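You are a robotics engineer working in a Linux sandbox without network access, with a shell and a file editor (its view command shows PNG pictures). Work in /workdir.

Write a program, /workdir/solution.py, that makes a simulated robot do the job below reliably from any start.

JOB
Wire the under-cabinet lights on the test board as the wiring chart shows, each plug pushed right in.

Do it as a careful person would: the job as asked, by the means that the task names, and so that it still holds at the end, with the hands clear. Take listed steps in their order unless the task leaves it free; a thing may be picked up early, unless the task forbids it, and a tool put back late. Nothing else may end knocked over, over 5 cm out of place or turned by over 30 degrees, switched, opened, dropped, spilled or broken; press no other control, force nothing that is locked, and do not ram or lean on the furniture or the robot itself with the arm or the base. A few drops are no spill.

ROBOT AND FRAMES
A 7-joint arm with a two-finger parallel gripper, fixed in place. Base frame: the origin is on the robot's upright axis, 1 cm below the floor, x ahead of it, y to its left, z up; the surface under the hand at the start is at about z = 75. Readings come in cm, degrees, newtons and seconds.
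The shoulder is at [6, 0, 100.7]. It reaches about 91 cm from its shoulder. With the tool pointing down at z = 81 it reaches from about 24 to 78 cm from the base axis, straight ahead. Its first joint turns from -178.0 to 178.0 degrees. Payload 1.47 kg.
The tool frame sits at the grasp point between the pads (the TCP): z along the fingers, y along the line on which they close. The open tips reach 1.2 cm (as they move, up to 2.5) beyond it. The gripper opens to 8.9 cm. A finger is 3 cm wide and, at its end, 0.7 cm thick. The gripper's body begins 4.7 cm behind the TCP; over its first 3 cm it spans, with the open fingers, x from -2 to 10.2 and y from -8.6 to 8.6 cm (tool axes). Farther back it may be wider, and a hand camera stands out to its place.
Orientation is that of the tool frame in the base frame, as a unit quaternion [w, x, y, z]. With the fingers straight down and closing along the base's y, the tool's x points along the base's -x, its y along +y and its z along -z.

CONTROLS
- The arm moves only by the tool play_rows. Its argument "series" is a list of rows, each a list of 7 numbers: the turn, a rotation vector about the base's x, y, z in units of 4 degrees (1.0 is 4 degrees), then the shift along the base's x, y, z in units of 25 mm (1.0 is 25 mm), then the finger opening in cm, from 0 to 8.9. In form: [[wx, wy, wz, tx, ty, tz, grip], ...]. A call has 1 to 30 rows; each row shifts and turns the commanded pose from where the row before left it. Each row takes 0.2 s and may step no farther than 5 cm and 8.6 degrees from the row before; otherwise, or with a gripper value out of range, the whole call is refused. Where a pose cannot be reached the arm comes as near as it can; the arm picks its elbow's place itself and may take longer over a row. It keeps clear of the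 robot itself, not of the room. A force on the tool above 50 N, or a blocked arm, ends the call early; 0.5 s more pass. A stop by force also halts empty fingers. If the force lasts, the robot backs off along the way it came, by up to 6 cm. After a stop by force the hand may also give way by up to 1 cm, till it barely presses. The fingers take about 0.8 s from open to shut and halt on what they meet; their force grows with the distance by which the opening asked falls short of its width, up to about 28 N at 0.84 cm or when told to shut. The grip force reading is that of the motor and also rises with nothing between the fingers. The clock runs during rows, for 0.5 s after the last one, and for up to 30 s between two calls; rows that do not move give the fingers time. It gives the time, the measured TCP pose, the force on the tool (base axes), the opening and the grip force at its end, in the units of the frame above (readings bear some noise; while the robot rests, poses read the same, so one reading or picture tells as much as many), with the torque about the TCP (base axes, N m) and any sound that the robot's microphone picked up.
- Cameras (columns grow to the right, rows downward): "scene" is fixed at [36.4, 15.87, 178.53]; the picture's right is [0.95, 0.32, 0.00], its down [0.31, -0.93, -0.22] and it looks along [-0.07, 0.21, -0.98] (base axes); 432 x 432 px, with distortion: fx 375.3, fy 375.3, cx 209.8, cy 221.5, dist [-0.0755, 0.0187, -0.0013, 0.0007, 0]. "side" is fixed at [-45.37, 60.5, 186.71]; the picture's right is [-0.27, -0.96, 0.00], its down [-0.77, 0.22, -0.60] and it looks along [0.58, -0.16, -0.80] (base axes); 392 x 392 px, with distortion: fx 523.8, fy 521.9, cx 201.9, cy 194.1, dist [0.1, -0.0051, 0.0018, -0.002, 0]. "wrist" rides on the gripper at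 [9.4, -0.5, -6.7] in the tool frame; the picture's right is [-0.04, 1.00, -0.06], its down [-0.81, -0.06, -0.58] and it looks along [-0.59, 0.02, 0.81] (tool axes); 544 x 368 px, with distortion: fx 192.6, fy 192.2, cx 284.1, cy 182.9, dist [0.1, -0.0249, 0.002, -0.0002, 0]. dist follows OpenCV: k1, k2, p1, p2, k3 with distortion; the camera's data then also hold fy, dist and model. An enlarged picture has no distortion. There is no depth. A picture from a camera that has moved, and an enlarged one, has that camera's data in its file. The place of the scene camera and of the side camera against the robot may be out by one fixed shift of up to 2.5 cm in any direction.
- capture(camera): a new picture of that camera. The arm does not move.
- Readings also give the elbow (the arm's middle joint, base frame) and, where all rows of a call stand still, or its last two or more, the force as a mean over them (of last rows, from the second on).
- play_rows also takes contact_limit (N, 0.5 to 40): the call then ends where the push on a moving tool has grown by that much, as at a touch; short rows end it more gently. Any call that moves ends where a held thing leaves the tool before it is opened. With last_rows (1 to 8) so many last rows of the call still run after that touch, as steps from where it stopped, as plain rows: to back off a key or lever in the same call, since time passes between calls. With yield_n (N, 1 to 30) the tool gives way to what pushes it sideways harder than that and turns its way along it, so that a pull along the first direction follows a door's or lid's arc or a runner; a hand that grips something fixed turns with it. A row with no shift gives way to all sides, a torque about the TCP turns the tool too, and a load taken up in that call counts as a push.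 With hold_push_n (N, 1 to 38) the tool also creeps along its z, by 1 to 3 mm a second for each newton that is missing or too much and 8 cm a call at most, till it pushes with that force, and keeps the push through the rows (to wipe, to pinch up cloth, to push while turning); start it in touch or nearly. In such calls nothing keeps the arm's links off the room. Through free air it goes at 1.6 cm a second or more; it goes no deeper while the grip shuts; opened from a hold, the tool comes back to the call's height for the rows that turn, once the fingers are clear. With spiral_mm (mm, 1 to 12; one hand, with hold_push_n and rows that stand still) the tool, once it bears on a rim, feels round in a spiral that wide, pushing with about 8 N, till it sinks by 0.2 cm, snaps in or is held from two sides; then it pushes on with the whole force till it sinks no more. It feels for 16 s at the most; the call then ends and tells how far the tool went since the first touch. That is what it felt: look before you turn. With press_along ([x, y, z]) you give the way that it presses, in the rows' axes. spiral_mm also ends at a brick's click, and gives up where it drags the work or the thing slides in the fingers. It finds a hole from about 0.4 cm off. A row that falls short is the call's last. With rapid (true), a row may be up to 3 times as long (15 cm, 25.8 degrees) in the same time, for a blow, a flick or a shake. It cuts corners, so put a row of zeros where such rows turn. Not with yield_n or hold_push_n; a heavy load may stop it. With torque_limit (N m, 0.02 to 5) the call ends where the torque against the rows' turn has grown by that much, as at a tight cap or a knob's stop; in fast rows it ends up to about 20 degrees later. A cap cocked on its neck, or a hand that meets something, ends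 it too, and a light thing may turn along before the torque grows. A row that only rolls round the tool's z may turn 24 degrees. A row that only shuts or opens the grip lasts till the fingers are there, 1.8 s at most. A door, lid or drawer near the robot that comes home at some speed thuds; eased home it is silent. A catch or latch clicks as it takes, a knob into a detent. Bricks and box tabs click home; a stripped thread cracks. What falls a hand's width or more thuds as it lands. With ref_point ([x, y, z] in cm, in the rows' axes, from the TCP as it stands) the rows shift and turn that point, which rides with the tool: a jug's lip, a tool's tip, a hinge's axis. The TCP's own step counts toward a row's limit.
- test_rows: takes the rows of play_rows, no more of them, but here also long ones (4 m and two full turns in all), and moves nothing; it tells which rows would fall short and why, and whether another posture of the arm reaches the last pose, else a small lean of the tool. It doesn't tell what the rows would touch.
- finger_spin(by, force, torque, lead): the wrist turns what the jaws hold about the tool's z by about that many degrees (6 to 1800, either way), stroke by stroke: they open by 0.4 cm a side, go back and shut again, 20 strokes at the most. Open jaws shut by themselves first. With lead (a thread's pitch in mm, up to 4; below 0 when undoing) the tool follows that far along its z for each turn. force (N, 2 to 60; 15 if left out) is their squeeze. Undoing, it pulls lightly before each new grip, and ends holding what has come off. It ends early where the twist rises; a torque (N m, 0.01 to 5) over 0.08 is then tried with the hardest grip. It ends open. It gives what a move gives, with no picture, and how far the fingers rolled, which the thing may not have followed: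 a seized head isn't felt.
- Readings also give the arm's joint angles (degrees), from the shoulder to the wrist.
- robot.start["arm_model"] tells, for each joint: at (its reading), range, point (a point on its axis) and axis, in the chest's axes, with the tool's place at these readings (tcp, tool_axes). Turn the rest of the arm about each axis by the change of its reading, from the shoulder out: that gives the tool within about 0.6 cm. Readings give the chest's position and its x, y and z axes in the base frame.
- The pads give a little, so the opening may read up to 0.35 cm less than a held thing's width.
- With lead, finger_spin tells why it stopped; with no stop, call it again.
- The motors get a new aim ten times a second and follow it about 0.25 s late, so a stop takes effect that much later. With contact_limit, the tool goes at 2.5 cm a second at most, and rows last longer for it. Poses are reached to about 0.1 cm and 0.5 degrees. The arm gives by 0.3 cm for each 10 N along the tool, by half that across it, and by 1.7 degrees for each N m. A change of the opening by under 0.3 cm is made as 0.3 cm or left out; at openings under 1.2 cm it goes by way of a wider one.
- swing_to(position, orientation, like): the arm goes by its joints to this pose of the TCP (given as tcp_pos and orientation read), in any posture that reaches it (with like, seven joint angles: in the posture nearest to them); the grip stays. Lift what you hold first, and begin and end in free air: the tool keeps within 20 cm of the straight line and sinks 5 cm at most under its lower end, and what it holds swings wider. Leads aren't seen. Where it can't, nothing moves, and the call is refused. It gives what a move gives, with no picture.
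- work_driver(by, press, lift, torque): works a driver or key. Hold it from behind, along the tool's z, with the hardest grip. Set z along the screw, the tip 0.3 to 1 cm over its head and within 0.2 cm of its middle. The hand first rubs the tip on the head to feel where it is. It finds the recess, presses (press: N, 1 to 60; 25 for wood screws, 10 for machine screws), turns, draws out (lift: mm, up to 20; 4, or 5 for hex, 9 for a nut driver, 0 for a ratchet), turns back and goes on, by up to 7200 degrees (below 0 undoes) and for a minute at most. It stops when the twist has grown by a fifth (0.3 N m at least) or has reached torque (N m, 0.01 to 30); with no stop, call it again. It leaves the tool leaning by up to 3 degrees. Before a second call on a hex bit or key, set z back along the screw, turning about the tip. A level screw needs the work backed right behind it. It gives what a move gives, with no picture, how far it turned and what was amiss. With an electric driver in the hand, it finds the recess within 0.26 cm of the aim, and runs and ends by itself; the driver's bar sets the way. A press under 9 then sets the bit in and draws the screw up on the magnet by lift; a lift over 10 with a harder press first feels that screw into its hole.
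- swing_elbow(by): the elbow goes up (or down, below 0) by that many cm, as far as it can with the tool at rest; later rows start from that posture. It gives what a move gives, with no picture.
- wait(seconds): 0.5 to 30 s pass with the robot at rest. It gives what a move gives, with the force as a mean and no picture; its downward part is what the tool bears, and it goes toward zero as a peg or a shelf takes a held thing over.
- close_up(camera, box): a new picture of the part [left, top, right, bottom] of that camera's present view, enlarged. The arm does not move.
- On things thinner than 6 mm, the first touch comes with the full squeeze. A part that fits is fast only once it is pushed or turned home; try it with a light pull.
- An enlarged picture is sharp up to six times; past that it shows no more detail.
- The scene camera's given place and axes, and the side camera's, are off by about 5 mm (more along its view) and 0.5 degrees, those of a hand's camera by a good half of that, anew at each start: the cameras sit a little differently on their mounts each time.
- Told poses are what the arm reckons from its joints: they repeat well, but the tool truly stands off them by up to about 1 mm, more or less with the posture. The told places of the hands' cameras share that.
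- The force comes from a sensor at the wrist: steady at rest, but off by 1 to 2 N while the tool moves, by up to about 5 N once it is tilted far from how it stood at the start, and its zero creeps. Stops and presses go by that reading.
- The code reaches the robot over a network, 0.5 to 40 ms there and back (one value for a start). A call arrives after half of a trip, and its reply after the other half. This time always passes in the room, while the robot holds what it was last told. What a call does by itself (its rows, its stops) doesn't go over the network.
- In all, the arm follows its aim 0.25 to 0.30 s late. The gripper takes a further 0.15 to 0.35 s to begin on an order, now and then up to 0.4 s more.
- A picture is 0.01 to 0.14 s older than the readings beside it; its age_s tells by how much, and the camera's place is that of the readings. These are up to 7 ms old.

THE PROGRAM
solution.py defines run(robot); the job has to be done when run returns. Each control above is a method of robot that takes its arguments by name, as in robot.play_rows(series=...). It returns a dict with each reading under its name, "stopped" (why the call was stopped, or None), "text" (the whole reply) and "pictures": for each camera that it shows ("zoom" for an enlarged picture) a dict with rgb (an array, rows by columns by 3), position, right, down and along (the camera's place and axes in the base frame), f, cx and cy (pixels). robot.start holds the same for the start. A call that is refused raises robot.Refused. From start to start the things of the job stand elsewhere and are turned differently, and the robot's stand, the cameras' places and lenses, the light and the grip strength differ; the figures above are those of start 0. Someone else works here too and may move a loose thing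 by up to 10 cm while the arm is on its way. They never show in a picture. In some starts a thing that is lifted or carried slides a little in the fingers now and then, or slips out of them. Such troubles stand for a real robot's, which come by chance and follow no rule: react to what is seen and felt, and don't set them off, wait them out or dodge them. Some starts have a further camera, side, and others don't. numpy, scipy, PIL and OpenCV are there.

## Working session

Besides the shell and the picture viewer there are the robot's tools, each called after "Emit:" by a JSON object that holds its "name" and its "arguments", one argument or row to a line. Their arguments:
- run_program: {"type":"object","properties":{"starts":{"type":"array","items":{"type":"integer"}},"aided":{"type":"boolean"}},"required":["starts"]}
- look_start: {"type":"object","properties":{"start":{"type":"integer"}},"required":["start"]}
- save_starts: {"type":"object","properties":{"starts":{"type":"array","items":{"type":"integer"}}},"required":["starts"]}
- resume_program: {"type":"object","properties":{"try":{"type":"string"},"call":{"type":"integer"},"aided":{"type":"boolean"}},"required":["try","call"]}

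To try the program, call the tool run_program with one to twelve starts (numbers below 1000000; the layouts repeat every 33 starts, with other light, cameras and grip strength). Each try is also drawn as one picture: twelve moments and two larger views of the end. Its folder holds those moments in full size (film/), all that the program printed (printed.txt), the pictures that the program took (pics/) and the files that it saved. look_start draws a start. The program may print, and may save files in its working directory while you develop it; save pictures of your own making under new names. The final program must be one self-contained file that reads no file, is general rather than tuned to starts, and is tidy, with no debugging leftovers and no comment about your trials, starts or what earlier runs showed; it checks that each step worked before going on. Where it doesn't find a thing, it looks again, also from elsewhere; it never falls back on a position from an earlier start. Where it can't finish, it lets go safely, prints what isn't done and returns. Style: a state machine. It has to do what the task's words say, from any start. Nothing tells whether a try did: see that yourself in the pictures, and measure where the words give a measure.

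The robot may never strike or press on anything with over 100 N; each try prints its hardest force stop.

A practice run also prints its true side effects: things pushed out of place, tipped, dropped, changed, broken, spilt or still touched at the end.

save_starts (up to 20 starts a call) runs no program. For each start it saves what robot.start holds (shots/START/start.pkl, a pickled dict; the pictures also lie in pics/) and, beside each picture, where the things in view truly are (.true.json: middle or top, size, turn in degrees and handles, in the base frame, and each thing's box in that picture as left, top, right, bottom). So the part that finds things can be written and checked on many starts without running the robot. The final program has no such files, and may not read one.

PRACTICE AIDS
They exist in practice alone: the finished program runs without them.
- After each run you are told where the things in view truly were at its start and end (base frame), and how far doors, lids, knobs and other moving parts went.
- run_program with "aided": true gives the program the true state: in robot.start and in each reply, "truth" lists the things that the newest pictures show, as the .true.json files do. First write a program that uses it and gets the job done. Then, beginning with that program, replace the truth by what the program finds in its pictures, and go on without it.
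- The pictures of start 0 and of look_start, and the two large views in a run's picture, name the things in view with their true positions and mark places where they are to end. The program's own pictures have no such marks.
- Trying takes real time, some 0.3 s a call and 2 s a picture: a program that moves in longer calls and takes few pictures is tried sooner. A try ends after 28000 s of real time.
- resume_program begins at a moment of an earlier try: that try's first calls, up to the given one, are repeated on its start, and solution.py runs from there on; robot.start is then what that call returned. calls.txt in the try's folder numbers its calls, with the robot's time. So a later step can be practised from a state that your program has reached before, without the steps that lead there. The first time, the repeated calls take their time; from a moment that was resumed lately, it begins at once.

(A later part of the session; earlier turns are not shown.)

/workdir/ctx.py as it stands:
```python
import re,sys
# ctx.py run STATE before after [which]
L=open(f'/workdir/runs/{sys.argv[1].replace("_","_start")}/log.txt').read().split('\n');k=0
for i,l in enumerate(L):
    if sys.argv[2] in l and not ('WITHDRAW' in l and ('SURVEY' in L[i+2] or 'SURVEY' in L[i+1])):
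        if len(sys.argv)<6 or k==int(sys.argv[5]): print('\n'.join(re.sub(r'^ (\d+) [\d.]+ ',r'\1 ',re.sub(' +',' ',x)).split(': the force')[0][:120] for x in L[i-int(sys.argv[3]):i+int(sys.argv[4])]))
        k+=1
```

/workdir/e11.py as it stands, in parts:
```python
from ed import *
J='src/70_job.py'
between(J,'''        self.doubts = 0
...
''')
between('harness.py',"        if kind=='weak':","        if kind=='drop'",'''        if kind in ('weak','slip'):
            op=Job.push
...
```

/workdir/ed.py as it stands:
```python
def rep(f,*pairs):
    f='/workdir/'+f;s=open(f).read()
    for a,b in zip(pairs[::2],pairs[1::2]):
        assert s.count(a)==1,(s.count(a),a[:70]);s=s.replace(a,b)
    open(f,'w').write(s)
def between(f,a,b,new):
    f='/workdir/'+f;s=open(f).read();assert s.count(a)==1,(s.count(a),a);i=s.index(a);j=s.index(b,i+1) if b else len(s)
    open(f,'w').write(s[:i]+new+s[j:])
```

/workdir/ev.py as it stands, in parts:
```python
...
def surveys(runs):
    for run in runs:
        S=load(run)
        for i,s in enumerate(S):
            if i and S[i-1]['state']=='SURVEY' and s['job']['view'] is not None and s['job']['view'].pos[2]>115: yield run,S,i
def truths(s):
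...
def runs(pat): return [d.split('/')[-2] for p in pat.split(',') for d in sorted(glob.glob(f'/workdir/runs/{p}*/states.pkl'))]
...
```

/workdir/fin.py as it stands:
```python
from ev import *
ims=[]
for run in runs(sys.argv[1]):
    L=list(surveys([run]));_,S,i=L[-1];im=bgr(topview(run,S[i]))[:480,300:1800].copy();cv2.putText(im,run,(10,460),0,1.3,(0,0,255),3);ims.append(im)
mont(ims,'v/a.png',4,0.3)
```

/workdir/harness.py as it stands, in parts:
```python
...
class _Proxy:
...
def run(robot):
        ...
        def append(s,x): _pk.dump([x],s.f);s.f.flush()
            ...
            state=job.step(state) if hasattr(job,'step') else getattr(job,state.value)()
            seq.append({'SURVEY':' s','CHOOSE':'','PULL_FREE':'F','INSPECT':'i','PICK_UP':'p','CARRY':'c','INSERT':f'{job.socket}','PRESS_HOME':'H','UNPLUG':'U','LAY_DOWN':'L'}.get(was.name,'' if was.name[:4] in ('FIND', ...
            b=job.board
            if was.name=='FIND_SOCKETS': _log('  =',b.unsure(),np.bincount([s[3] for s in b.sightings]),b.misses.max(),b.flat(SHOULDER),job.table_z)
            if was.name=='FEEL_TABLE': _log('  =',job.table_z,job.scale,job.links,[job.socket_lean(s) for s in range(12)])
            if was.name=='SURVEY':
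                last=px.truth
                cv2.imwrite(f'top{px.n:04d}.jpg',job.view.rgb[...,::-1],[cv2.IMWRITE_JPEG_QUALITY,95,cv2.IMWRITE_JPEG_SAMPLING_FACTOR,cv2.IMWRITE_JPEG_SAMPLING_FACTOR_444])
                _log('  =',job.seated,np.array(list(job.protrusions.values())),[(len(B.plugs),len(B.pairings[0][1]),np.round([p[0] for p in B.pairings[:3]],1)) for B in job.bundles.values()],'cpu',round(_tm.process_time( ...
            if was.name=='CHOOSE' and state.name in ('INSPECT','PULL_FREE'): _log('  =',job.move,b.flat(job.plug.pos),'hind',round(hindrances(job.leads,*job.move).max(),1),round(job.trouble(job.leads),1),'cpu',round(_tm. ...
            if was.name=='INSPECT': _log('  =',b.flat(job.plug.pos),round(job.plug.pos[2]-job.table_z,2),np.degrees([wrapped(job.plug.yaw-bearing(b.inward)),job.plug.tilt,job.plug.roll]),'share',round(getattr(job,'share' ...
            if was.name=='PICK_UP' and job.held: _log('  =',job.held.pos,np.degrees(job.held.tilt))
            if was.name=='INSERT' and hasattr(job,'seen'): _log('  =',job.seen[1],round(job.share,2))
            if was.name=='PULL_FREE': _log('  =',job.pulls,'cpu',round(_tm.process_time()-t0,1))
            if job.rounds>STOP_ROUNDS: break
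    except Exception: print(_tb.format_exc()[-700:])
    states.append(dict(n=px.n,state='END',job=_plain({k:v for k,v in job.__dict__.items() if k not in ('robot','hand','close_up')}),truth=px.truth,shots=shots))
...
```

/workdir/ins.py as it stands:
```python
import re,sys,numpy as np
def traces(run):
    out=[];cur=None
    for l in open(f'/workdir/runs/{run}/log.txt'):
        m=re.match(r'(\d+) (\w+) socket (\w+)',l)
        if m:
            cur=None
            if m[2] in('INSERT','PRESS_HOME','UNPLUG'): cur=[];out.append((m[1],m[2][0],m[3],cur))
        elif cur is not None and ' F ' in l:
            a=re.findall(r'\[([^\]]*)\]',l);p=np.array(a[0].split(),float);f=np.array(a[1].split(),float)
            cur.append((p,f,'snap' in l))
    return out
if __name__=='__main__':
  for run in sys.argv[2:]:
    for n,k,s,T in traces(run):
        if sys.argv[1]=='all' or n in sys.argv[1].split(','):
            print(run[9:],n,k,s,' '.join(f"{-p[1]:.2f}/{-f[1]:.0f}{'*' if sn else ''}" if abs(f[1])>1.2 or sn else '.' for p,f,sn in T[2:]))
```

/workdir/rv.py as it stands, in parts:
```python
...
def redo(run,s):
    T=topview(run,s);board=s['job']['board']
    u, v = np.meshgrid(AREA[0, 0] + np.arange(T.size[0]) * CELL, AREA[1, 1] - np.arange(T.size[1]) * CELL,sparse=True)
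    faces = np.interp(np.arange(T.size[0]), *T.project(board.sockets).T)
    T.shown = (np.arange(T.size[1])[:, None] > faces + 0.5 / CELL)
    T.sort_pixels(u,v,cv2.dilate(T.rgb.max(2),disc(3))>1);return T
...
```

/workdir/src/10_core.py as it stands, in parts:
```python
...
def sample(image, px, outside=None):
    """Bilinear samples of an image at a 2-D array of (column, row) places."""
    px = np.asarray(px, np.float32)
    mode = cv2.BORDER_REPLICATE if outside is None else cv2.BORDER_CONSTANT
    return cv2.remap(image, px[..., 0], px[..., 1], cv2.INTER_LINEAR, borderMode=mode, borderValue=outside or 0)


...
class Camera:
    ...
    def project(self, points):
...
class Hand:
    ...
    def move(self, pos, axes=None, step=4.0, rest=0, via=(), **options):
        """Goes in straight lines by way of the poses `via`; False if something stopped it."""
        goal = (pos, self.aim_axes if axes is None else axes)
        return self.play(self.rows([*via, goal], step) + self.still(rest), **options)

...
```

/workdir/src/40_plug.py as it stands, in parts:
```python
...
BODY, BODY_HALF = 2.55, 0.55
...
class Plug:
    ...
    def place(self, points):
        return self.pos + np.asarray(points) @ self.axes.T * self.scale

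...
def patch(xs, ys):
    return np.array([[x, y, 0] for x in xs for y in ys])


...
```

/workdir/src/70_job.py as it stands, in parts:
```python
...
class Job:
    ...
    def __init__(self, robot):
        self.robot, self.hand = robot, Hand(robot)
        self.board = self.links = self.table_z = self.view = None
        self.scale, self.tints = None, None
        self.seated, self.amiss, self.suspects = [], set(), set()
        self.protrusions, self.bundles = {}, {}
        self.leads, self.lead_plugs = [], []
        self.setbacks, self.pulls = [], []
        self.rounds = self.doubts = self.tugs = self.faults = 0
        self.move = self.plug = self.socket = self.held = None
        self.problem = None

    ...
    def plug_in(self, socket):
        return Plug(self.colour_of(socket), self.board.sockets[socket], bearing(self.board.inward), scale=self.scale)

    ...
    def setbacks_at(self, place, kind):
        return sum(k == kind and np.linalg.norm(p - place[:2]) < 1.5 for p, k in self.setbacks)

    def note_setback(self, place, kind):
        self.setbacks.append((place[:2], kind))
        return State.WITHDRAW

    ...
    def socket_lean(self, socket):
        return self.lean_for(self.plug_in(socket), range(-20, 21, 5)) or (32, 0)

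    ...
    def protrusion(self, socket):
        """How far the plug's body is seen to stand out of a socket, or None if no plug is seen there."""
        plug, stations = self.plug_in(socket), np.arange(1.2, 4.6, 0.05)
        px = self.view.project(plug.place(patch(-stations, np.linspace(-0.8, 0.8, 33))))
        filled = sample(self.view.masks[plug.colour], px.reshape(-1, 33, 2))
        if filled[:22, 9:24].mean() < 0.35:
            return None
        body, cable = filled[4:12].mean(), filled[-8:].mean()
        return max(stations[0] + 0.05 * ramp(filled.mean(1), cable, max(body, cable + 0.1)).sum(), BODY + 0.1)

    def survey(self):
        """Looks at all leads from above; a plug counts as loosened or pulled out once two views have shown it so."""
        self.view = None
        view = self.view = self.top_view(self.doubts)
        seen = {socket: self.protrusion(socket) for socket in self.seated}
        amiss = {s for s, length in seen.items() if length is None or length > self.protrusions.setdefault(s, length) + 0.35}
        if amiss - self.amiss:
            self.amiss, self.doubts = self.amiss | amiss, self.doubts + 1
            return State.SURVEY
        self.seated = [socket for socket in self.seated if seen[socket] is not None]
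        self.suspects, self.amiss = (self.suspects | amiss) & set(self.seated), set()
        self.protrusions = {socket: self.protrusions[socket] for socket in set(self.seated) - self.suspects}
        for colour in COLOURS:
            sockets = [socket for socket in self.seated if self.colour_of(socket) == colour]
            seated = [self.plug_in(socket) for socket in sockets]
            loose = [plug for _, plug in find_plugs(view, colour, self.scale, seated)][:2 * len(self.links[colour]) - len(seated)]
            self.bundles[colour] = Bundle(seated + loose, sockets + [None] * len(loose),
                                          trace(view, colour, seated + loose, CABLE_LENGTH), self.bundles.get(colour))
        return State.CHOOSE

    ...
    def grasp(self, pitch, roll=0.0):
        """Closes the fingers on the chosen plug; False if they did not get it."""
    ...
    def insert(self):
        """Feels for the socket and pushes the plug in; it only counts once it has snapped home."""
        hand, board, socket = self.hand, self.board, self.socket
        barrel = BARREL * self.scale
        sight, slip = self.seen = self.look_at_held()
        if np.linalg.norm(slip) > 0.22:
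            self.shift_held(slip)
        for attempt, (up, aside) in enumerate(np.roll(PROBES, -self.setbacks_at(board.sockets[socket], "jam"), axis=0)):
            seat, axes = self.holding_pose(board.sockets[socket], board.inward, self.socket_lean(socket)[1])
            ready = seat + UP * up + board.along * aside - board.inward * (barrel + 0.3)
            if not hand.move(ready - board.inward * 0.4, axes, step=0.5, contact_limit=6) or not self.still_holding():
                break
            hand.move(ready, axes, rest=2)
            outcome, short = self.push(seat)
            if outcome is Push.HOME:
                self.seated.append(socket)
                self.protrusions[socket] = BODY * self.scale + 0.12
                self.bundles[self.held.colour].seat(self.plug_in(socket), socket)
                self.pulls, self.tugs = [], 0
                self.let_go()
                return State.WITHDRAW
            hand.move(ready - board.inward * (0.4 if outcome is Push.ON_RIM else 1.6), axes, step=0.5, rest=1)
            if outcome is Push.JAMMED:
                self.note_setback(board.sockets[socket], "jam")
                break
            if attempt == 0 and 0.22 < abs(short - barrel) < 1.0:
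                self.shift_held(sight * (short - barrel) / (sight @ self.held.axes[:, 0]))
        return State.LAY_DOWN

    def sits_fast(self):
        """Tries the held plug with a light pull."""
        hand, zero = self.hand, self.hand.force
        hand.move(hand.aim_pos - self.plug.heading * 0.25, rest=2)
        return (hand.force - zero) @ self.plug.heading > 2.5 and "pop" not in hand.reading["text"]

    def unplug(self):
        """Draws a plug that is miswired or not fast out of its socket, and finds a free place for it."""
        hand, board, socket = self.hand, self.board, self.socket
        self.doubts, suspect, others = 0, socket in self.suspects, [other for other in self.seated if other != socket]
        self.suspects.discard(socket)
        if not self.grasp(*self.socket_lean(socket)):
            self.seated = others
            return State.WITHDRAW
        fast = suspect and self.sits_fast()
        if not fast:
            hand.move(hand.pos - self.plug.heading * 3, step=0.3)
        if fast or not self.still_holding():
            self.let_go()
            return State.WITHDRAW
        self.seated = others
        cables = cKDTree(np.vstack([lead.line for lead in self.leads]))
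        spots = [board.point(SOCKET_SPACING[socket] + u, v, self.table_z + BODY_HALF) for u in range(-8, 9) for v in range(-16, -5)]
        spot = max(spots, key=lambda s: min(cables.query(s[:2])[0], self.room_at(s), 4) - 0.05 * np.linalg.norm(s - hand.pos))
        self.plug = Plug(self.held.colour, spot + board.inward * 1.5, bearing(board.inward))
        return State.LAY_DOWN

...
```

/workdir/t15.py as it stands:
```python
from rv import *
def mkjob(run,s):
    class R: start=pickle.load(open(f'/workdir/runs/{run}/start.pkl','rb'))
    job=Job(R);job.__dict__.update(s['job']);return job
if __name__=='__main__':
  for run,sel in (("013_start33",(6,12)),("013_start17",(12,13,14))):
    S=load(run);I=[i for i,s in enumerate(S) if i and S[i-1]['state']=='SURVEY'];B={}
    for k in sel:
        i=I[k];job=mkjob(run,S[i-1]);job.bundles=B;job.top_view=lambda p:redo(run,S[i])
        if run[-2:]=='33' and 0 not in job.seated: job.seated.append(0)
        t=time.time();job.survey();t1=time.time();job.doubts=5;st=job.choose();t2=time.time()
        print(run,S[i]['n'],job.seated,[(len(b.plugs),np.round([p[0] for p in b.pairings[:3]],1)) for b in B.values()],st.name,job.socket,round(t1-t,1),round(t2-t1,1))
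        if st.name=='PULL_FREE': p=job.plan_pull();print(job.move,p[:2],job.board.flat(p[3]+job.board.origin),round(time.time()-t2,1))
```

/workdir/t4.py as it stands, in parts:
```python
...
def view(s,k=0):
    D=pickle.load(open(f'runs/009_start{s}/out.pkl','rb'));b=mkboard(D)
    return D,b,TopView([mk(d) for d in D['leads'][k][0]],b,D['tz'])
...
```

Emit:
{"name": "run_program", "arguments": {
  "starts": [69,72,73,74],
  "aided": true
}}

```text
start 69: the program ran to its end; ended at 1328 s after 1340 calls; force stops 0; side effects: none; picture: runs/024_start69/film.png
truly, at the start (base frame, cm): black lead middle [18.7, 48.8, 75.0]; black lead plug middle [21.5, 59.7, 75.3], turned -30.0 degrees; black lead plug middle [28.3, 54.7, 75.3], turned -44.0 degrees; black lead middle [31.8, 40.9, 75.1]; black lead plug middle [36.1, 49.2, 75.3], turned -63.0 degrees; black lead plug middle [43.8, 45.6, 75.3], turned -58.0 degrees; white lead middle [29.5, 34.5, 75.2]; white lead plug middle [42.2, 37.2, 75.3], turned -106.0 degrees; white lead plug middle [37.1, 34.5, 75.3], turned -66.0 degrees; white lead middle [37.6, 26.2, 75.0]; white lead plug middle [47.7, 33.9, 75.3], turned -80.0 degrees; white lead plug middle [47.4, 22.8, 75.3], turned -81.0 degrees; white lead middle [60.6, 13.4, 75.0]; white lead plug middle [64.1, 24.0, 75.3], turned -27.0 degrees; white lead plug middle [70.6, 17.9, 75.3], turned -8.0 degrees; white lead middle [50.6, 3.8, 75.0]
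truly, at the end (base frame, cm): black lead middle [30.5, 54.7, 76.3]; black lead plug middle [36.0, 64.0, 77.8], turned -49.0 degrees; black lead plug middle [40.4, 59.0, 77.8], turned -48.0 degrees; black lead middle [40.8, 43.1, 76.5]; black lead plug middle [43.2, 55.9, 77.8], turned -48.0 degrees; black lead plug middle [53.5, 43.9, 77.8], turned -49.0 degrees; white lead middle [46.0, 36.8, 76.3]; white lead plug middle [48.4, 50.0, 77.8], turned -49.0 degrees; white lead plug middle [57.6, 39.4, 77.8], turned -49.0 degrees; white lead middle [54.2, 28.5, 76.3]; white lead plug middle [55.6, 41.7, 77.8], turned -49.0 degrees; white lead plug middle [66.8, 28.9, 77.8], turned -50.0 degrees; white lead middle [58.5, 24.0, 76.1]; white lead plug middle [59.6, 37.1, 77.8], turned -48.0 degrees; white lead plug middle [72.9, 22.3, 77.8], turned -49.0 degrees; white lead middle [62.7, 19.8, 76.5]
All six leads are plugged in as the chart shows.

start 72: the program ran to its end; ended at 1421 s after 1332 calls; force stops 0; side effects: none; picture: runs/024_start72/film.png
truly, at the start (base frame, cm): black lead middle [42.5, 42.9, 74.9]; black lead plug middle [53.8, 44.6, 75.3], turned -104.0 degrees; black lead plug middle [51.7, 40.7, 75.3], turned -81.0 degrees; black lead middle [43.0, 32.2, 74.9]; black lead plug middle [54.1, 37.9, 75.3], turned -78.0 degrees; black lead plug middle [52.2, 23.1, 75.3], turned -122.0 degrees; white lead middle [40.5, 22.3, 74.9]; white lead plug middle [52.8, 19.6, 75.3], turned -112.0 degrees; white lead plug middle [46.1, 13.2, 75.3], turned -143.0 degrees; white lead middle [38.1, -1.2, 74.9]; white lead plug middle [47.4, 6.7, 75.3], turned -47.0 degrees; white lead plug middle [48.2, -2.8, 75.3], turned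 -68.0 degrees; white lead middle [45.9, -14.4, 74.9]; white lead plug middle [55.0, -11.7, 75.3], turned -97.0 degrees; white lead plug middle [57.7, -15.6, 75.3], turned -87.0 degrees; white lead middle [44.4, -23.9, 75.0]
truly, at the end (base frame, cm): black lead middle [46.0, 32.8, 76.2]; black lead plug middle [56.0, 37.5, 77.8], turned -86.0 degrees; black lead plug middle [56.4, 31.0, 77.7], turned -86.0 degrees; black lead middle [47.0, 18.3, 76.2]; black lead plug middle [56.7, 26.8, 77.7], turned -86.0 degrees; black lead plug middle [57.7, 11.0, 77.8], turned -86.0 degrees; white lead middle [47.2, 10.9, 76.1]; white lead plug middle [57.2, 18.9, 77.7], turned -86.0 degrees; white lead plug middle [58.1, 4.9, 77.7], turned -87.0 degrees; white lead middle [48.6, -0.9, 76.1]; white lead plug middle [57.9, 8.0, 77.8], turned -86.0 degrees; white lead plug middle [59.0, -9.0, 77.7], turned -87.0 degrees; white lead middle [49.3, -8.8, 76.2]; white lead plug middle [58.3, 1.8, 77.7], turned -86.0 degrees; white lead plug middle [59.8, -18.0, 77.7], turned -88.0 degrees; white lead middle [50.2, -13.8, 76.4]
All six leads are plugged in as the chart shows.

start 73: the program ran to its end; ended at 1281 s after 1303 calls; force stops 0; side effects: none; picture: runs/024_start73/film.png
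truly, at the start (base frame, cm): black lead middle [12.3, 44.1, 74.5]; black lead plug middle [18.0, 53.4, 74.8], turned -55.0 degrees; black lead plug middle [22.4, 48.7, 74.8], turned -44.0 degrees; black lead middle [23.7, 23.3, 74.5]; black lead plug middle [19.2, 35.0, 74.8], turned 0.0 degrees; black lead plug middle [33.1, 32.1, 74.8], turned -29.0 degrees; white lead middle [28.1, 27.9, 74.6]; white lead plug middle [32.0, 38.6, 74.8], turned -15.0 degrees; white lead plug middle [35.5, 35.1, 74.8], turned -12.0 degrees; white lead middle [36.5, 18.3, 74.5]; white lead plug middle [42.7, 27.0, 74.8], turned -39.0 degrees; white lead plug middle [46.7, 22.7, 74.8], turned -54.0 degrees; white lead middle [41.1, 4.4, 74.5]; white lead plug middle [44.5, 14.0, 74.8], turned -53.0 degrees; white lead plug middle [53.9, 8.4, 74.8], turned -60.0 degrees; white lead middle [60.4, 0.7, 74.5]
truly, at the end (base frame, cm): black lead middle [20.7, 49.5, 75.8]; black lead plug middle [26.1, 58.9, 77.3], turned -46.0 degrees; black lead plug middle [30.5, 54.3, 77.3], turned -46.0 degrees; black lead middle [31.5, 38.5, 75.9]; black lead plug middle [33.5, 51.2, 77.3], turned -46.0 degrees; black lead plug middle [44.3, 40.1, 77.3], turned -46.0 degrees; white lead middle [35.4, 34.3, 75.8]; white lead plug middle [39.0, 45.6, 77.3], turned -46.0 degrees; white lead plug middle [48.7, 35.5, 77.3], turned -46.0 degrees; white lead middle [45.1, 24.7, 75.5]; white lead plug middle [46.5, 37.8, 77.3], turned -45.0 degrees; white lead plug middle [58.0, 25.1, 77.2], turned -47.0 degrees; white lead middle [50.8, 19.3, 75.8]; white lead plug middle [50.9, 33.2, 77.3], turned -45.0 degrees; white lead plug middle [64.8, 19.1, 77.3], turned -46.0 degrees; white lead middle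 [54.6, 16.0, 75.9]
All six leads are plugged in as the chart shows.

start 74: the program ran to its end; ended at 1366 s after 1243 calls; force stops 0; side effects: none; picture: runs/024_start74/film.png
truly, at the start (base frame, cm): black lead middle [9.6, 39.6, 73.3]; black lead plug middle [11.6, 48.8, 73.6], turned -49.0 degrees; black lead plug middle [22.2, 44.7, 73.7], turned -59.0 degrees; black lead middle [21.2, 46.1, 73.3]; black lead plug middle [23.2, 57.2, 73.6], turned -29.0 degrees; black lead plug middle [29.5, 53.7, 73.6], turned -29.0 degrees; white lead middle [32.0, 24.6, 73.3]; white lead plug middle [39.3, 33.7, 73.6], turned -58.0 degrees; white lead plug middle [42.9, 27.4, 73.6], turned -54.0 degrees; white lead middle [34.1, 26.6, 73.4]; white lead plug middle [32.0, 37.9, 73.6], turned 9.0 degrees; white lead plug middle [47.1, 31.0, 73.6], turned -71.0 degrees; white lead middle [38.1, 16.0, 73.4]; white lead plug middle [42.5, 22.5, 73.6], turned -103.0 degrees; white lead plug middle [51.2, 19.3, 73.6], turned -61.0 degrees; white lead middle [49.9, 3.9, 73.3]
truly, at the end (base frame, cm): black lead middle [32.5, 41.3, 76.1]; black lead plug middle [44.8, 40.9, 76.1], turned -50.0 degrees; black lead plug middle [34.7, 52.7, 76.0], turned 23.0 degrees; black lead middle [21.9, 51.4, 74.5]; black lead plug middle [27.7, 60.9, 76.1], turned -49.0 degrees; black lead plug middle [31.9, 56.0, 76.1], turned -49.0 degrees; white lead middle [44.5, 25.4, 74.5]; white lead plug middle [46.9, 38.5, 76.1], turned -49.0 degrees; white lead plug middle [58.1, 25.5, 76.1], turned -49.0 degrees; white lead middle [36.4, 35.2, 74.5]; white lead plug middle [39.8, 46.8, 76.1], turned -49.0 degrees; white lead plug middle [48.9, 36.1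, 76.1], turned -50.0 degrees; white lead middle [50.5, 19.5, 74.5]; white lead plug middle [50.9, 33.8, 76.1], turned -49.0 degrees; white lead plug middle [64.0, 18.8, 76.1], turned -49.0 degrees; white lead middle [53.4, 16.8, 74.6]
All six leads are plugged in as the chart shows.
```

```bash
cd /workdir; python3 seq.py 024
```

```text
start69  [0]7! [1] [2]10 [3]7 [4] [5] [6]U [7]11 [8]F [9]8!L [10]ip [11]9 [12]5 [13]2'!L [14]4 [15]2 [16]6!L [17]F [18]6 [19]F [20]3 [21]0''!L [22]0 [23]1 [24]F [25]8! [26] [27] [28] [29]U [30]8 [31]  5.2 337 MB [+++++] depth -0.1 0.1
start72  [0]<w0,1>7! [1]<w0,1> [2] [3]UL [4]9 [5]10 [6] [7] [8]U [9]7 [10]5!L [11]iUL [12]ip [13]8 [14]11 [15]3'!L [16]3 [17]6 [18]2!L [19]2 [20]1 [21]0'''!L [22]0 [23]F [24]ip [25]F [26]5 [27]4! [28] [29] [30]UL [31] [32] [33]U [34]4 [35]  5.2 343 MB [+++++] depth -0.1 0.0
start73  [0]9! [1] [2] [3]U [4]5 [5] [6] [7]U [8]F [9]10 [10]F [11]7!L [12]iUL [13]7 [14]3 [15]6'''!L [16]6 [17]2 [18]4!L [19]4 [20]8 [21]1''!L [22]0 [23]1 [24]11! [25] [26]11 [27] [28] [29]U [30]  4.4 347 MB [+++++] depth -0.6 -0.0
start74  [0]<w0,4>6! [1]<w0,4> [2]<w0,5> [3]<w0,5>UL [4]<w0,5>6' [5]<w0,5>3 [6]<w0,5> [7]<w0,4> [8]<w0,4>U [9]<w0,5>11 [10]<w0,4>8!L [11]<w0,5>iUL [12]<w0,4>8 [13]<w0,5>7' [14]10''''''!L [15]10 [16]5 [17]9!L [18]9 [19]0 [20]1!L [21]1 [22]4 [23]F [24]2! [25] [26] [27]UL [28] [29] [30]U [31]2 [32]  5.0 339 MB [+++++] depth -0.1 -0.0
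```

```bash
cd /workdir && python3 fin.py 024; python3 ctx.py 024_73 UNPLUG 0 10 0 | tail -4
```

```text
194 [27.97 -1.75 4.98] F [-1.6 -0.2 -0.3] g 1.2 27.9
195 [27.97 -1.77 4.97] F [-1. 4.3 -0.2] g 1.2 28.1
196 [27.97 -1.77 4.98] F [-0.9 0.1 -0.2] g 1.2 28.0
197 [27.97 -1.77 4.98] F [ 0.2 -0.1 -0.2] g 1.8 0.1
```

View /workdir/v/a.png

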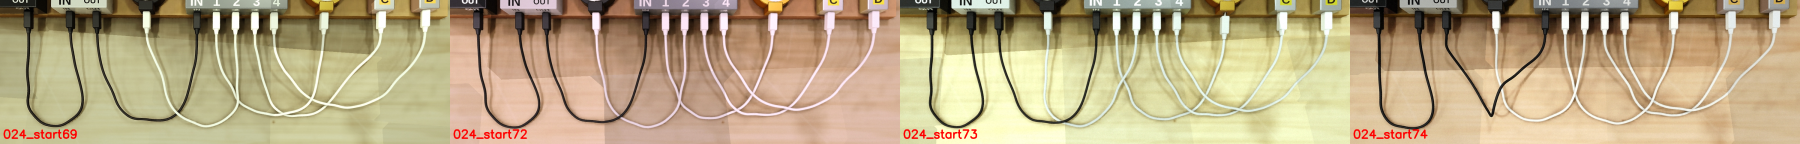

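```bash
cd /workdir && cat > e12.py <<'E'
from ed import *
J='src/70_job.py'
between(J,'    def sits_fast(self):','        cables = cKDTree(np.vstack([lead.line','''    def unplug(self):
        """Draws a plug that is miswired or not right in out of its socket, and finds a free place for it."""
        hand, board, socket = self.hand, self.board, self.socket
        self.doubts, self.seated = 0, [other for other in self.seated if other != socket]
        self.note_setback(board.sockets[socket], "unplug")
        if not self.grasp(*self.socket_lean(socket)):
            return self.note_setback(self.plug.pos, "pick")
        hand.move(hand.pos - self.plug.heading * 3, step=0.3)
''')
rep(J,'''                self.protrusions[socket] = BODY * self.scale + 0.12
''','',
'''        self.seated, self.amiss, self.suspects = [], set(), set()
        self.protrusions, self.bundles = {}, {}
''','''        self.seated, self.amiss, self.bundles = [], set(), {}
''',
'''        amiss = {s for s, length in seen.items() if length is None or length > self.protrusions.setdefault(s, length) + 0.35}
''','''        amiss = {socket for socket, length in seen.items() if length is None
                 or length > BODY * self.scale + 0.45 + 0.1 * self.setbacks_at(self.board.sockets[socket], "unplug") ** 2}
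''',
'''        self.suspects, self.amiss = (self.suspects | amiss) & set(self.seated), set()
        self.protrusions = {socket: self.protrusions[socket] for socket in set(self.seated) - self.suspects}
''','''        self.amiss = amiss & set(self.seated)
''')
s=open(J).read().replace('self.suspects','self.amiss');open(J,'w').write(s)
rep('harness.py','np.array(list(job.protrusions.values()))','np.array([(job.protrusion(s) or 0)-BODY*job.scale for s in job.seated])')
E
python3 e12.py; cat > t36.py <<'E'
from ev import *
for run in runs(sys.argv[1]):
    G=[];B=[]
    for k,(_,S,i) in enumerate(surveys([run])):
        s=S[i];job=mkjob(run,s);job.view=redo(run,s);b=job.board;D={}
        for t in truths(s):
            d=np.array(t['centre'])-b.sockets+b.inward*1.215*job.scale;x=int(np.linalg.norm(d,axis=1).argmin())
            if np.linalg.norm(d[x])<1.2: D[x]=d[x]@b.inward
        for x,d in D.items():
            p=job.protrusion(x);(G if d>-0.45 else B).append(9 if p is None else p-BODY*job.scale)
    G=np.array(G);print(run[:4]+run[9:],round(job.scale,2),np.percentile(G,[0,50,95,100]).round(2),(G>0.45).sum(),np.sort(B)[:5].round(2) if B else '',flush=True)
E
python3 t36.py 020,021 > /tmp/a.txt & python3 t36.py 022,023,024; wait; cat /tmp/a.txt
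```

```text
022_165 1.03 [0.11 0.19 0.25 0.25] 0 
022_61 1.04 [0.01 0.17 0.27 0.28] 0 
022_62 1.04 [0.01 0.1  0.18 0.22] 0 
022_63 1.03 [0.13 0.3  0.34 0.36] 0 
022_64 1.03 [0.03 0.12 0.23 0.62] 1 
022_65 1.04 [0.09 0.16 0.22 0.35] 0 
022_67 1.03 [0.07 0.15 0.24 0.29] 0 
023_68 1.03 [0.08 0.2  0.31 0.34] 0 [0.57 0.67 0.86]
023_69 1.02 [0.04 0.13 0.27 0.31] 0 [0.57 0.58 0.6  0.6  0.61]
023_70 1.04 [0.07 0.22 0.28 0.76] 1 
023_71 1.02 [0.05 0.13 0.19 0.22] 0 [0.22 0.23 0.23 0.24 0.24]
024_69 1.02 [0.04 0.1  0.17 0.24] 0 
024_72 1.04 [0.1  0.2  0.24 0.28] 0 [0.39 0.49 0.56 0.63 0.69]
024_73 1.04 [0.08 0.19 0.26 0.39] 0 [0.64 0.65 0.67 0.67 0.67]
024_74 1.04 [-0.    0.1   0.17  0.23] 0 [0.64 0.68 0.79 0.88 0.93]
020_12 1.04 [0.13 0.24 0.3  0.32] 0 
020_14 1.03 [0.05 0.14 0.31 0.35] 0 
020_16 1.04 [0.09 0.21 0.29 0.3 ] 0 
020_17 1.03 [0.01 0.37 0.49 0.51] 10 
020_18 1.03 [0.09 0.14 0.21 0.28] 0 
020_19 1.04 [0.22 0.32 0.39 0.4 ] 0 
020_20 1.04 [0.12 0.25 0.39 0.42] 0 
021_54 1.03 [0.03 0.14 0.23 0.23] 0 
021_55 1.03 [0.12 0.24 0.32 0.35] 0 
021_56 1.04 [-0.01  0.03  0.12  0.18] 0 
021_57 1.04 [0.18 0.35 0.42 0.45] 2 
021_58 1.04 [-0.    0.09  0.18  0.21] 0 
021_59 1.04 [0.09 0.27 0.33 0.35] 0 
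021_60 1.03 [0.04 0.04 0.06 0.08] 0 
```

```bash
cd /workdir && cat > t37.py <<'E'
from ev import *
G=[]
for run in runs(sys.argv[1]):
    B=[]
    for k,(_,S,i) in enumerate(surveys([run])):
        s=S[i];job=mkjob(run,s);T=job.view=redo(run,s);b=job.board;D={};M=np.minimum(sum(T.masks.values()),1)
        for t in truths(s):
            d=np.array(t['centre'])-b.sockets+b.inward*1.215*job.scale;x=int(np.linalg.norm(d,axis=1).argmin())
            if np.linalg.norm(d[x])<1.6: D[x]=d[x]@b.inward
        for x,d in D.items():
            p=job.plug_in(x);f=sample(M,T.project(p.place(patch(-np.linspace(1.6,2.4,9),np.linspace(-0.4,0.4,9))))[None]).mean()
            if d>-0.45: G.append((f,run[9:],s['n'],x))
            else: B.append(f"{f:.2f}/{(job.protrusion(x) or 0)-BODY*job.scale:.2f}")
    if B: print(run,*sorted(set(B))[:14],flush=True)
G.sort();print(len(G),[(round(float(g[0]),2),*g[1:]) for g in G[:8]],G[len(G)//50][0])
E
python3 t37.py 020,021,022 > /tmp/a.txt & python3 t37.py 023,024; wait; cat /tmp/a.txt
```

```text
023_start68 0.60/0.57 1.00/0.67 1.00/0.86
023_start69 1.00/0.57 1.00/0.58 1.00/0.60 1.00/0.61 1.00/0.62 1.00/0.63 1.00/0.65 1.00/0.66 1.00/0.67 1.00/0.69
023_start71 0.02/-2.60 0.03/-2.60 0.44/0.22 0.44/0.23 0.45/0.24 0.46/0.24 0.47/0.23 0.47/0.24 0.48/0.25 0.49/0.25 0.50/0.28 0.79/0.74 0.85/0.72 1.00/0.59
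024_start72 0.60/0.39 0.82/0.63 0.94/0.69 0.99/0.56 1.00/0.49 1.00/0.70 1.00/0.76
024_start73 1.00/0.64 1.00/0.65 1.00/0.67 1.00/0.68 1.00/0.69 1.00/0.70 1.00/0.71 1.00/0.72 1.00/0.73 1.00/0.74 1.00/0.75 1.00/0.79 1.00/0.80
024_start74 0.99/0.79 1.00/0.64 1.00/0.68 1.00/0.88 1.00/0.93 1.00/0.95
1118 [(0.86, '69', 1214, 3), (0.89, '73', 1110, 4), (0.89, '74', 1088, 3), (0.9, '73', 1226, 4), (0.9, '73', 1154, 4), (0.91, '73', 1061, 4), (0.91, '74', 307, 3), (0.92, '73', 1303, 4)] 0.95801216
1781 [(0.85, '17', 557, 2), (0.86, '17', 654, 2), (0.87, '67', 527, 2), (0.87, '17', 627, 2), (0.87, '17', 584, 2), (0.87, '57', 680, 2), (0.88, '17', 627, 1), (0.88, '57', 586, 2)] 0.9206661
```

```bash
cd /workdir && cat > e13.py <<'E'
from ed import *
J='src/70_job.py'
rep(J,'''        filled = sample(self.view.masks[plug.colour], px.reshape(-1, 33, 2))
        if filled[:22, 9:24].mean() < 0.35:
            return None
''','''        strips = {colour: sample(mask, px.reshape(-1, 33, 2)) for colour, mask in self.view.masks.items()}
        filled = strips[plug.colour]
        if filled[:22, 9:24].mean() < 0.35 or np.minimum(sum(strips.values()), 1)[8:25, 8:25].mean() < 0.68:
            return None
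''','''        amiss = {socket for socket, length in seen.items() if length is None
                 or length > BODY * self.scale + 0.45 + 0.1''','''        usual = np.median([BODY * self.scale + 0.15, BODY * self.scale + 0.28, *filter(None, seen.values())])
        amiss = {socket for socket, length in seen.items()
                 if length is None or length > usual + 0.28 + 0.1''')
E
python3 e13.py; df -h . | tail -1; du -sh runs shots
```

```text
/dev/vda        252G  9.1G   73G  12% /
7.3G	runs
119M	shots
```

Emit:
{"name": "save_starts", "arguments": {
  "starts": [200,201,202,203,204,205,206,207,208,209,210,211,212,213,214,215,216,217,218,219]
}}

```text
shots/200: start.pkl, pics/000_scene.true.json, pics/000_wrist.true.json, pics/000_side.true.json
shots/201: start.pkl, pics/000_scene.true.json, pics/000_wrist.true.json, pics/000_side.true.json
shots/202: start.pkl, pics/000_scene.true.json, pics/000_wrist.true.json, pics/000_side.true.json
shots/203: start.pkl, pics/000_scene.true.json, pics/000_wrist.true.json, pics/000_side.true.json
shots/204: start.pkl, pics/000_scene.true.json, pics/000_wrist.true.json, pics/000_side.true.json
shots/205: start.pkl, pics/000_scene.true.json, pics/000_wrist.true.json, pics/000_side.true.json
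shots/206: start.pkl, pics/000_scene.true.json, pics/000_wrist.true.json, pics/000_side.true.json
shots/207: start.pkl, pics/000_scene.true.json, pics/000_wrist.true.json, pics/000_side.true.json
shots/208: start.pkl, pics/000_scene.true.json, pics/000_wrist.true.json, pics/000_side.true.json
shots/209: start.pkl, pics/000_scene.true.json, pics/000_wrist.true.json, pics/000_side.true.json
shots/210: start.pkl, pics/000_scene.true.json, pics/000_wrist.true.json, pics/000_side.true.json
shots/211: start.pkl, pics/000_scene.true.json, pics/000_wrist.true.json, pics/000_side.true.json
shots/212: start.pkl, pics/000_scene.true.json, pics/000_wrist.true.json, pics/000_side.true.json
shots/213: start.pkl, pics/000_scene.true.json, pics/000_wrist.true.json, pics/000_side.true.json
shots/214: start.pkl, pics/000_scene.true.json, pics/000_wrist.true.json, pics/000_side.true.json
shots/215: start.pkl, pics/000_scene.true.json, pics/000_wrist.true.json, pics/000_side.true.json
shots/216: start.pkl, pics/000_scene.true.json, pics/000_wrist.true.json, pics/000_side.true.json
shots/217: start.pkl, pics/000_scene.true.json, pics/000_wrist.true.json, pics/000_side.true.json
shots/218: start.pkl, pics/000_scene.true.json, pics/000_wrist.true.json, pics/000_side.true.json
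shots/219: start.pkl, pics/000_scene.true.json, pics/000_wrist.true.json, pics/000_side.true.json
```

Emit:
{"name": "save_starts", "arguments": {
  "starts": [220,221,222,223,224,225,226,227,228,229,230,231,232,233,234,235,236,237,238,239]
}}

```text
shots/220: start.pkl, pics/000_scene.true.json, pics/000_wrist.true.json, pics/000_side.true.json
shots/221: start.pkl, pics/000_scene.true.json, pics/000_wrist.true.json, pics/000_side.true.json
shots/222: start.pkl, pics/000_scene.true.json, pics/000_wrist.true.json, pics/000_side.true.json
shots/223: start.pkl, pics/000_scene.true.json, pics/000_wrist.true.json, pics/000_side.true.json
shots/224: start.pkl, pics/000_scene.true.json, pics/000_wrist.true.json, pics/000_side.true.json
shots/225: start.pkl, pics/000_scene.true.json, pics/000_wrist.true.json, pics/000_side.true.json
shots/226: start.pkl, pics/000_scene.true.json, pics/000_wrist.true.json, pics/000_side.true.json
shots/227: start.pkl, pics/000_scene.true.json, pics/000_wrist.true.json, pics/000_side.true.json
shots/228: start.pkl, pics/000_scene.true.json, pics/000_wrist.true.json, pics/000_side.true.json
shots/229: start.pkl, pics/000_scene.true.json, pics/000_wrist.true.json, pics/000_side.true.json
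shots/230: start.pkl, pics/000_scene.true.json, pics/000_wrist.true.json, pics/000_side.true.json
shots/231: start.pkl, pics/000_scene.true.json, pics/000_wrist.true.json, pics/000_side.true.json
shots/232: start.pkl, pics/000_scene.true.json, pics/000_wrist.true.json, pics/000_side.true.json
shots/233: start.pkl, pics/000_scene.true.json, pics/000_wrist.true.json, pics/000_side.true.json
shots/234: start.pkl, pics/000_scene.true.json, pics/000_wrist.true.json, pics/000_side.true.json
shots/235: start.pkl, pics/000_scene.true.json, pics/000_wrist.true.json, pics/000_side.true.json
shots/236: start.pkl, pics/000_scene.true.json, pics/000_wrist.true.json, pics/000_side.true.json
shots/237: start.pkl, pics/000_scene.true.json, pics/000_wrist.true.json, pics/000_side.true.json
shots/238: start.pkl, pics/000_scene.true.json, pics/000_wrist.true.json, pics/000_side.true.json
shots/239: start.pkl, pics/000_scene.true.json, pics/000_wrist.true.json, pics/000_side.true.json
```

Emit:
{"name": "save_starts", "arguments": {
  "starts": [240,241,242,243,244,245,246,247,248,249,250,251,252,253,254,255,256,257,258,259]
}}

```text
shots/240: start.pkl, pics/000_scene.true.json, pics/000_wrist.true.json, pics/000_side.true.json
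shots/241: start.pkl, pics/000_scene.true.json, pics/000_wrist.true.json, pics/000_side.true.json
shots/242: start.pkl, pics/000_scene.true.json, pics/000_wrist.true.json, pics/000_side.true.json
shots/243: start.pkl, pics/000_scene.true.json, pics/000_wrist.true.json, pics/000_side.true.json
shots/244: start.pkl, pics/000_scene.true.json, pics/000_wrist.true.json, pics/000_side.true.json
shots/245: start.pkl, pics/000_scene.true.json, pics/000_wrist.true.json, pics/000_side.true.json
shots/246: start.pkl, pics/000_scene.true.json, pics/000_wrist.true.json, pics/000_side.true.json
shots/247: start.pkl, pics/000_scene.true.json, pics/000_wrist.true.json, pics/000_side.true.json
shots/248: start.pkl, pics/000_scene.true.json, pics/000_wrist.true.json, pics/000_side.true.json
shots/249: start.pkl, pics/000_scene.true.json, pics/000_wrist.true.json, pics/000_side.true.json
shots/250: start.pkl, pics/000_scene.true.json, pics/000_wrist.true.json, pics/000_side.true.json
shots/251: start.pkl, pics/000_scene.true.json, pics/000_wrist.true.json, pics/000_side.true.json
shots/252: start.pkl, pics/000_scene.true.json, pics/000_wrist.true.json, pics/000_side.true.json
shots/253: start.pkl, pics/000_scene.true.json, pics/000_wrist.true.json, pics/000_side.true.json
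shots/254: start.pkl, pics/000_scene.true.json, pics/000_wrist.true.json, pics/000_side.true.json
shots/255: start.pkl, pics/000_scene.true.json, pics/000_wrist.true.json, pics/000_side.true.json
shots/256: start.pkl, pics/000_scene.true.json, pics/000_wrist.true.json, pics/000_side.true.json
shots/257: start.pkl, pics/000_scene.true.json, pics/000_wrist.true.json, pics/000_side.true.json
shots/258: start.pkl, pics/000_scene.true.json, pics/000_wrist.true.json, pics/000_side.true.json
shots/259: start.pkl, pics/000_scene.true.json, pics/000_wrist.true.json, pics/000_side.true.json
```

Emit:
{"name": "save_starts", "arguments": {
  "starts": [260,261,262,263,264,265,266,267,268,269,270,271,272,273,274,275,276,277,278,279]
}}

```text
shots/260: start.pkl, pics/000_scene.true.json, pics/000_wrist.true.json, pics/000_side.true.json
shots/261: start.pkl, pics/000_scene.true.json, pics/000_wrist.true.json, pics/000_side.true.json
shots/262: start.pkl, pics/000_scene.true.json, pics/000_wrist.true.json, pics/000_side.true.json
shots/263: start.pkl, pics/000_scene.true.json, pics/000_wrist.true.json, pics/000_side.true.json
shots/264: start.pkl, pics/000_scene.true.json, pics/000_wrist.true.json, pics/000_side.true.json
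shots/265: start.pkl, pics/000_scene.true.json, pics/000_wrist.true.json, pics/000_side.true.json
shots/266: start.pkl, pics/000_scene.true.json, pics/000_wrist.true.json, pics/000_side.true.json
shots/267: start.pkl, pics/000_scene.true.json, pics/000_wrist.true.json, pics/000_side.true.json
shots/268: start.pkl, pics/000_scene.true.json, pics/000_wrist.true.json, pics/000_side.true.json
shots/269: start.pkl, pics/000_scene.true.json, pics/000_wrist.true.json, pics/000_side.true.json
shots/270: start.pkl, pics/000_scene.true.json, pics/000_wrist.true.json, pics/000_side.true.json
shots/271: start.pkl, pics/000_scene.true.json, pics/000_wrist.true.json, pics/000_side.true.json
shots/272: start.pkl, pics/000_scene.true.json, pics/000_wrist.true.json, pics/000_side.true.json
shots/273: start.pkl, pics/000_scene.true.json, pics/000_wrist.true.json, pics/000_side.true.json
shots/274: start.pkl, pics/000_scene.true.json, pics/000_wrist.true.json, pics/000_side.true.json
shots/275: start.pkl, pics/000_scene.true.json, pics/000_wrist.true.json, pics/000_side.true.json
shots/276: start.pkl, pics/000_scene.true.json, pics/000_wrist.true.json, pics/000_side.true.json
shots/277: start.pkl, pics/000_scene.true.json, pics/000_wrist.true.json, pics/000_side.true.json
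shots/278: start.pkl, pics/000_scene.true.json, pics/000_wrist.true.json, pics/000_side.true.json
shots/279: start.pkl, pics/000_scene.true.json, pics/000_wrist.true.json, pics/000_side.true.json
```

Emit:
{"name": "save_starts", "arguments": {
  "starts": [280,281,282,283,284,285,286,287,288,289,290,291,292,293,294,295,296,297,298,299]
}}

```text
shots/280: start.pkl, pics/000_scene.true.json, pics/000_wrist.true.json, pics/000_side.true.json
shots/281: start.pkl, pics/000_scene.true.json, pics/000_wrist.true.json, pics/000_side.true.json
shots/282: start.pkl, pics/000_scene.true.json, pics/000_wrist.true.json, pics/000_side.true.json
shots/283: start.pkl, pics/000_scene.true.json, pics/000_wrist.true.json, pics/000_side.true.json
shots/284: start.pkl, pics/000_scene.true.json, pics/000_wrist.true.json, pics/000_side.true.json
shots/285: start.pkl, pics/000_scene.true.json, pics/000_wrist.true.json, pics/000_side.true.json
shots/286: start.pkl, pics/000_scene.true.json, pics/000_wrist.true.json, pics/000_side.true.json
shots/287: start.pkl, pics/000_scene.true.json, pics/000_wrist.true.json, pics/000_side.true.json
shots/288: start.pkl, pics/000_scene.true.json, pics/000_wrist.true.json, pics/000_side.true.json
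shots/289: start.pkl, pics/000_scene.true.json, pics/000_wrist.true.json, pics/000_side.true.json
shots/290: start.pkl, pics/000_scene.true.json, pics/000_wrist.true.json, pics/000_side.true.json
shots/291: start.pkl, pics/000_scene.true.json, pics/000_wrist.true.json, pics/000_side.true.json
shots/292: start.pkl, pics/000_scene.true.json, pics/000_wrist.true.json, pics/000_side.true.json
shots/293: start.pkl, pics/000_scene.true.json, pics/000_wrist.true.json, pics/000_side.true.json
shots/294: start.pkl, pics/000_scene.true.json, pics/000_wrist.true.json, pics/000_side.true.json
shots/295: start.pkl, pics/000_scene.true.json, pics/000_wrist.true.json, pics/000_side.true.json
shots/296: start.pkl, pics/000_scene.true.json, pics/000_wrist.true.json, pics/000_side.true.json
shots/297: start.pkl, pics/000_scene.true.json, pics/000_wrist.true.json, pics/000_side.true.json
shots/298: start.pkl, pics/000_scene.true.json, pics/000_wrist.true.json, pics/000_side.true.json
shots/299: start.pkl, pics/000_scene.true.json, pics/000_wrist.true.json, pics/000_side.true.json
```

Emit:
{"name": "save_starts", "arguments": {
  "starts": [300,301,302,303,304,305,306,307,308,309,310,311,312,313,314,315,316,317,318,319]
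}}

```text
shots/300: start.pkl, pics/000_scene.true.json, pics/000_wrist.true.json, pics/000_side.true.json
shots/301: start.pkl, pics/000_scene.true.json, pics/000_wrist.true.json, pics/000_side.true.json
shots/302: start.pkl, pics/000_scene.true.json, pics/000_wrist.true.json, pics/000_side.true.json
shots/303: start.pkl, pics/000_scene.true.json, pics/000_wrist.true.json, pics/000_side.true.json
shots/304: start.pkl, pics/000_scene.true.json, pics/000_wrist.true.json, pics/000_side.true.json
shots/305: start.pkl, pics/000_scene.true.json, pics/000_wrist.true.json, pics/000_side.true.json
shots/306: start.pkl, pics/000_scene.true.json, pics/000_wrist.true.json, pics/000_side.true.json
shots/307: start.pkl, pics/000_scene.true.json, pics/000_wrist.true.json, pics/000_side.true.json
shots/308: start.pkl, pics/000_scene.true.json, pics/000_wrist.true.json, pics/000_side.true.json
shots/309: start.pkl, pics/000_scene.true.json, pics/000_wrist.true.json, pics/000_side.true.json
shots/310: start.pkl, pics/000_scene.true.json, pics/000_wrist.true.json, pics/000_side.true.json
shots/311: start.pkl, pics/000_scene.true.json, pics/000_wrist.true.json, pics/000_side.true.json
shots/312: start.pkl, pics/000_scene.true.json, pics/000_wrist.true.json, pics/000_side.true.json
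shots/313: start.pkl, pics/000_scene.true.json, pics/000_wrist.true.json, pics/000_side.true.json
shots/314: start.pkl, pics/000_scene.true.json, pics/000_wrist.true.json, pics/000_side.true.json
shots/315: start.pkl, pics/000_scene.true.json, pics/000_wrist.true.json, pics/000_side.true.json
shots/316: start.pkl, pics/000_scene.true.json, pics/000_wrist.true.json, pics/000_side.true.json
shots/317: start.pkl, pics/000_scene.true.json, pics/000_wrist.true.json, pics/000_side.true.json
shots/318: start.pkl, pics/000_scene.true.json, pics/000_wrist.true.json, pics/000_side.true.json
shots/319: start.pkl, pics/000_scene.true.json, pics/000_wrist.true.json, pics/000_side.true.json
```

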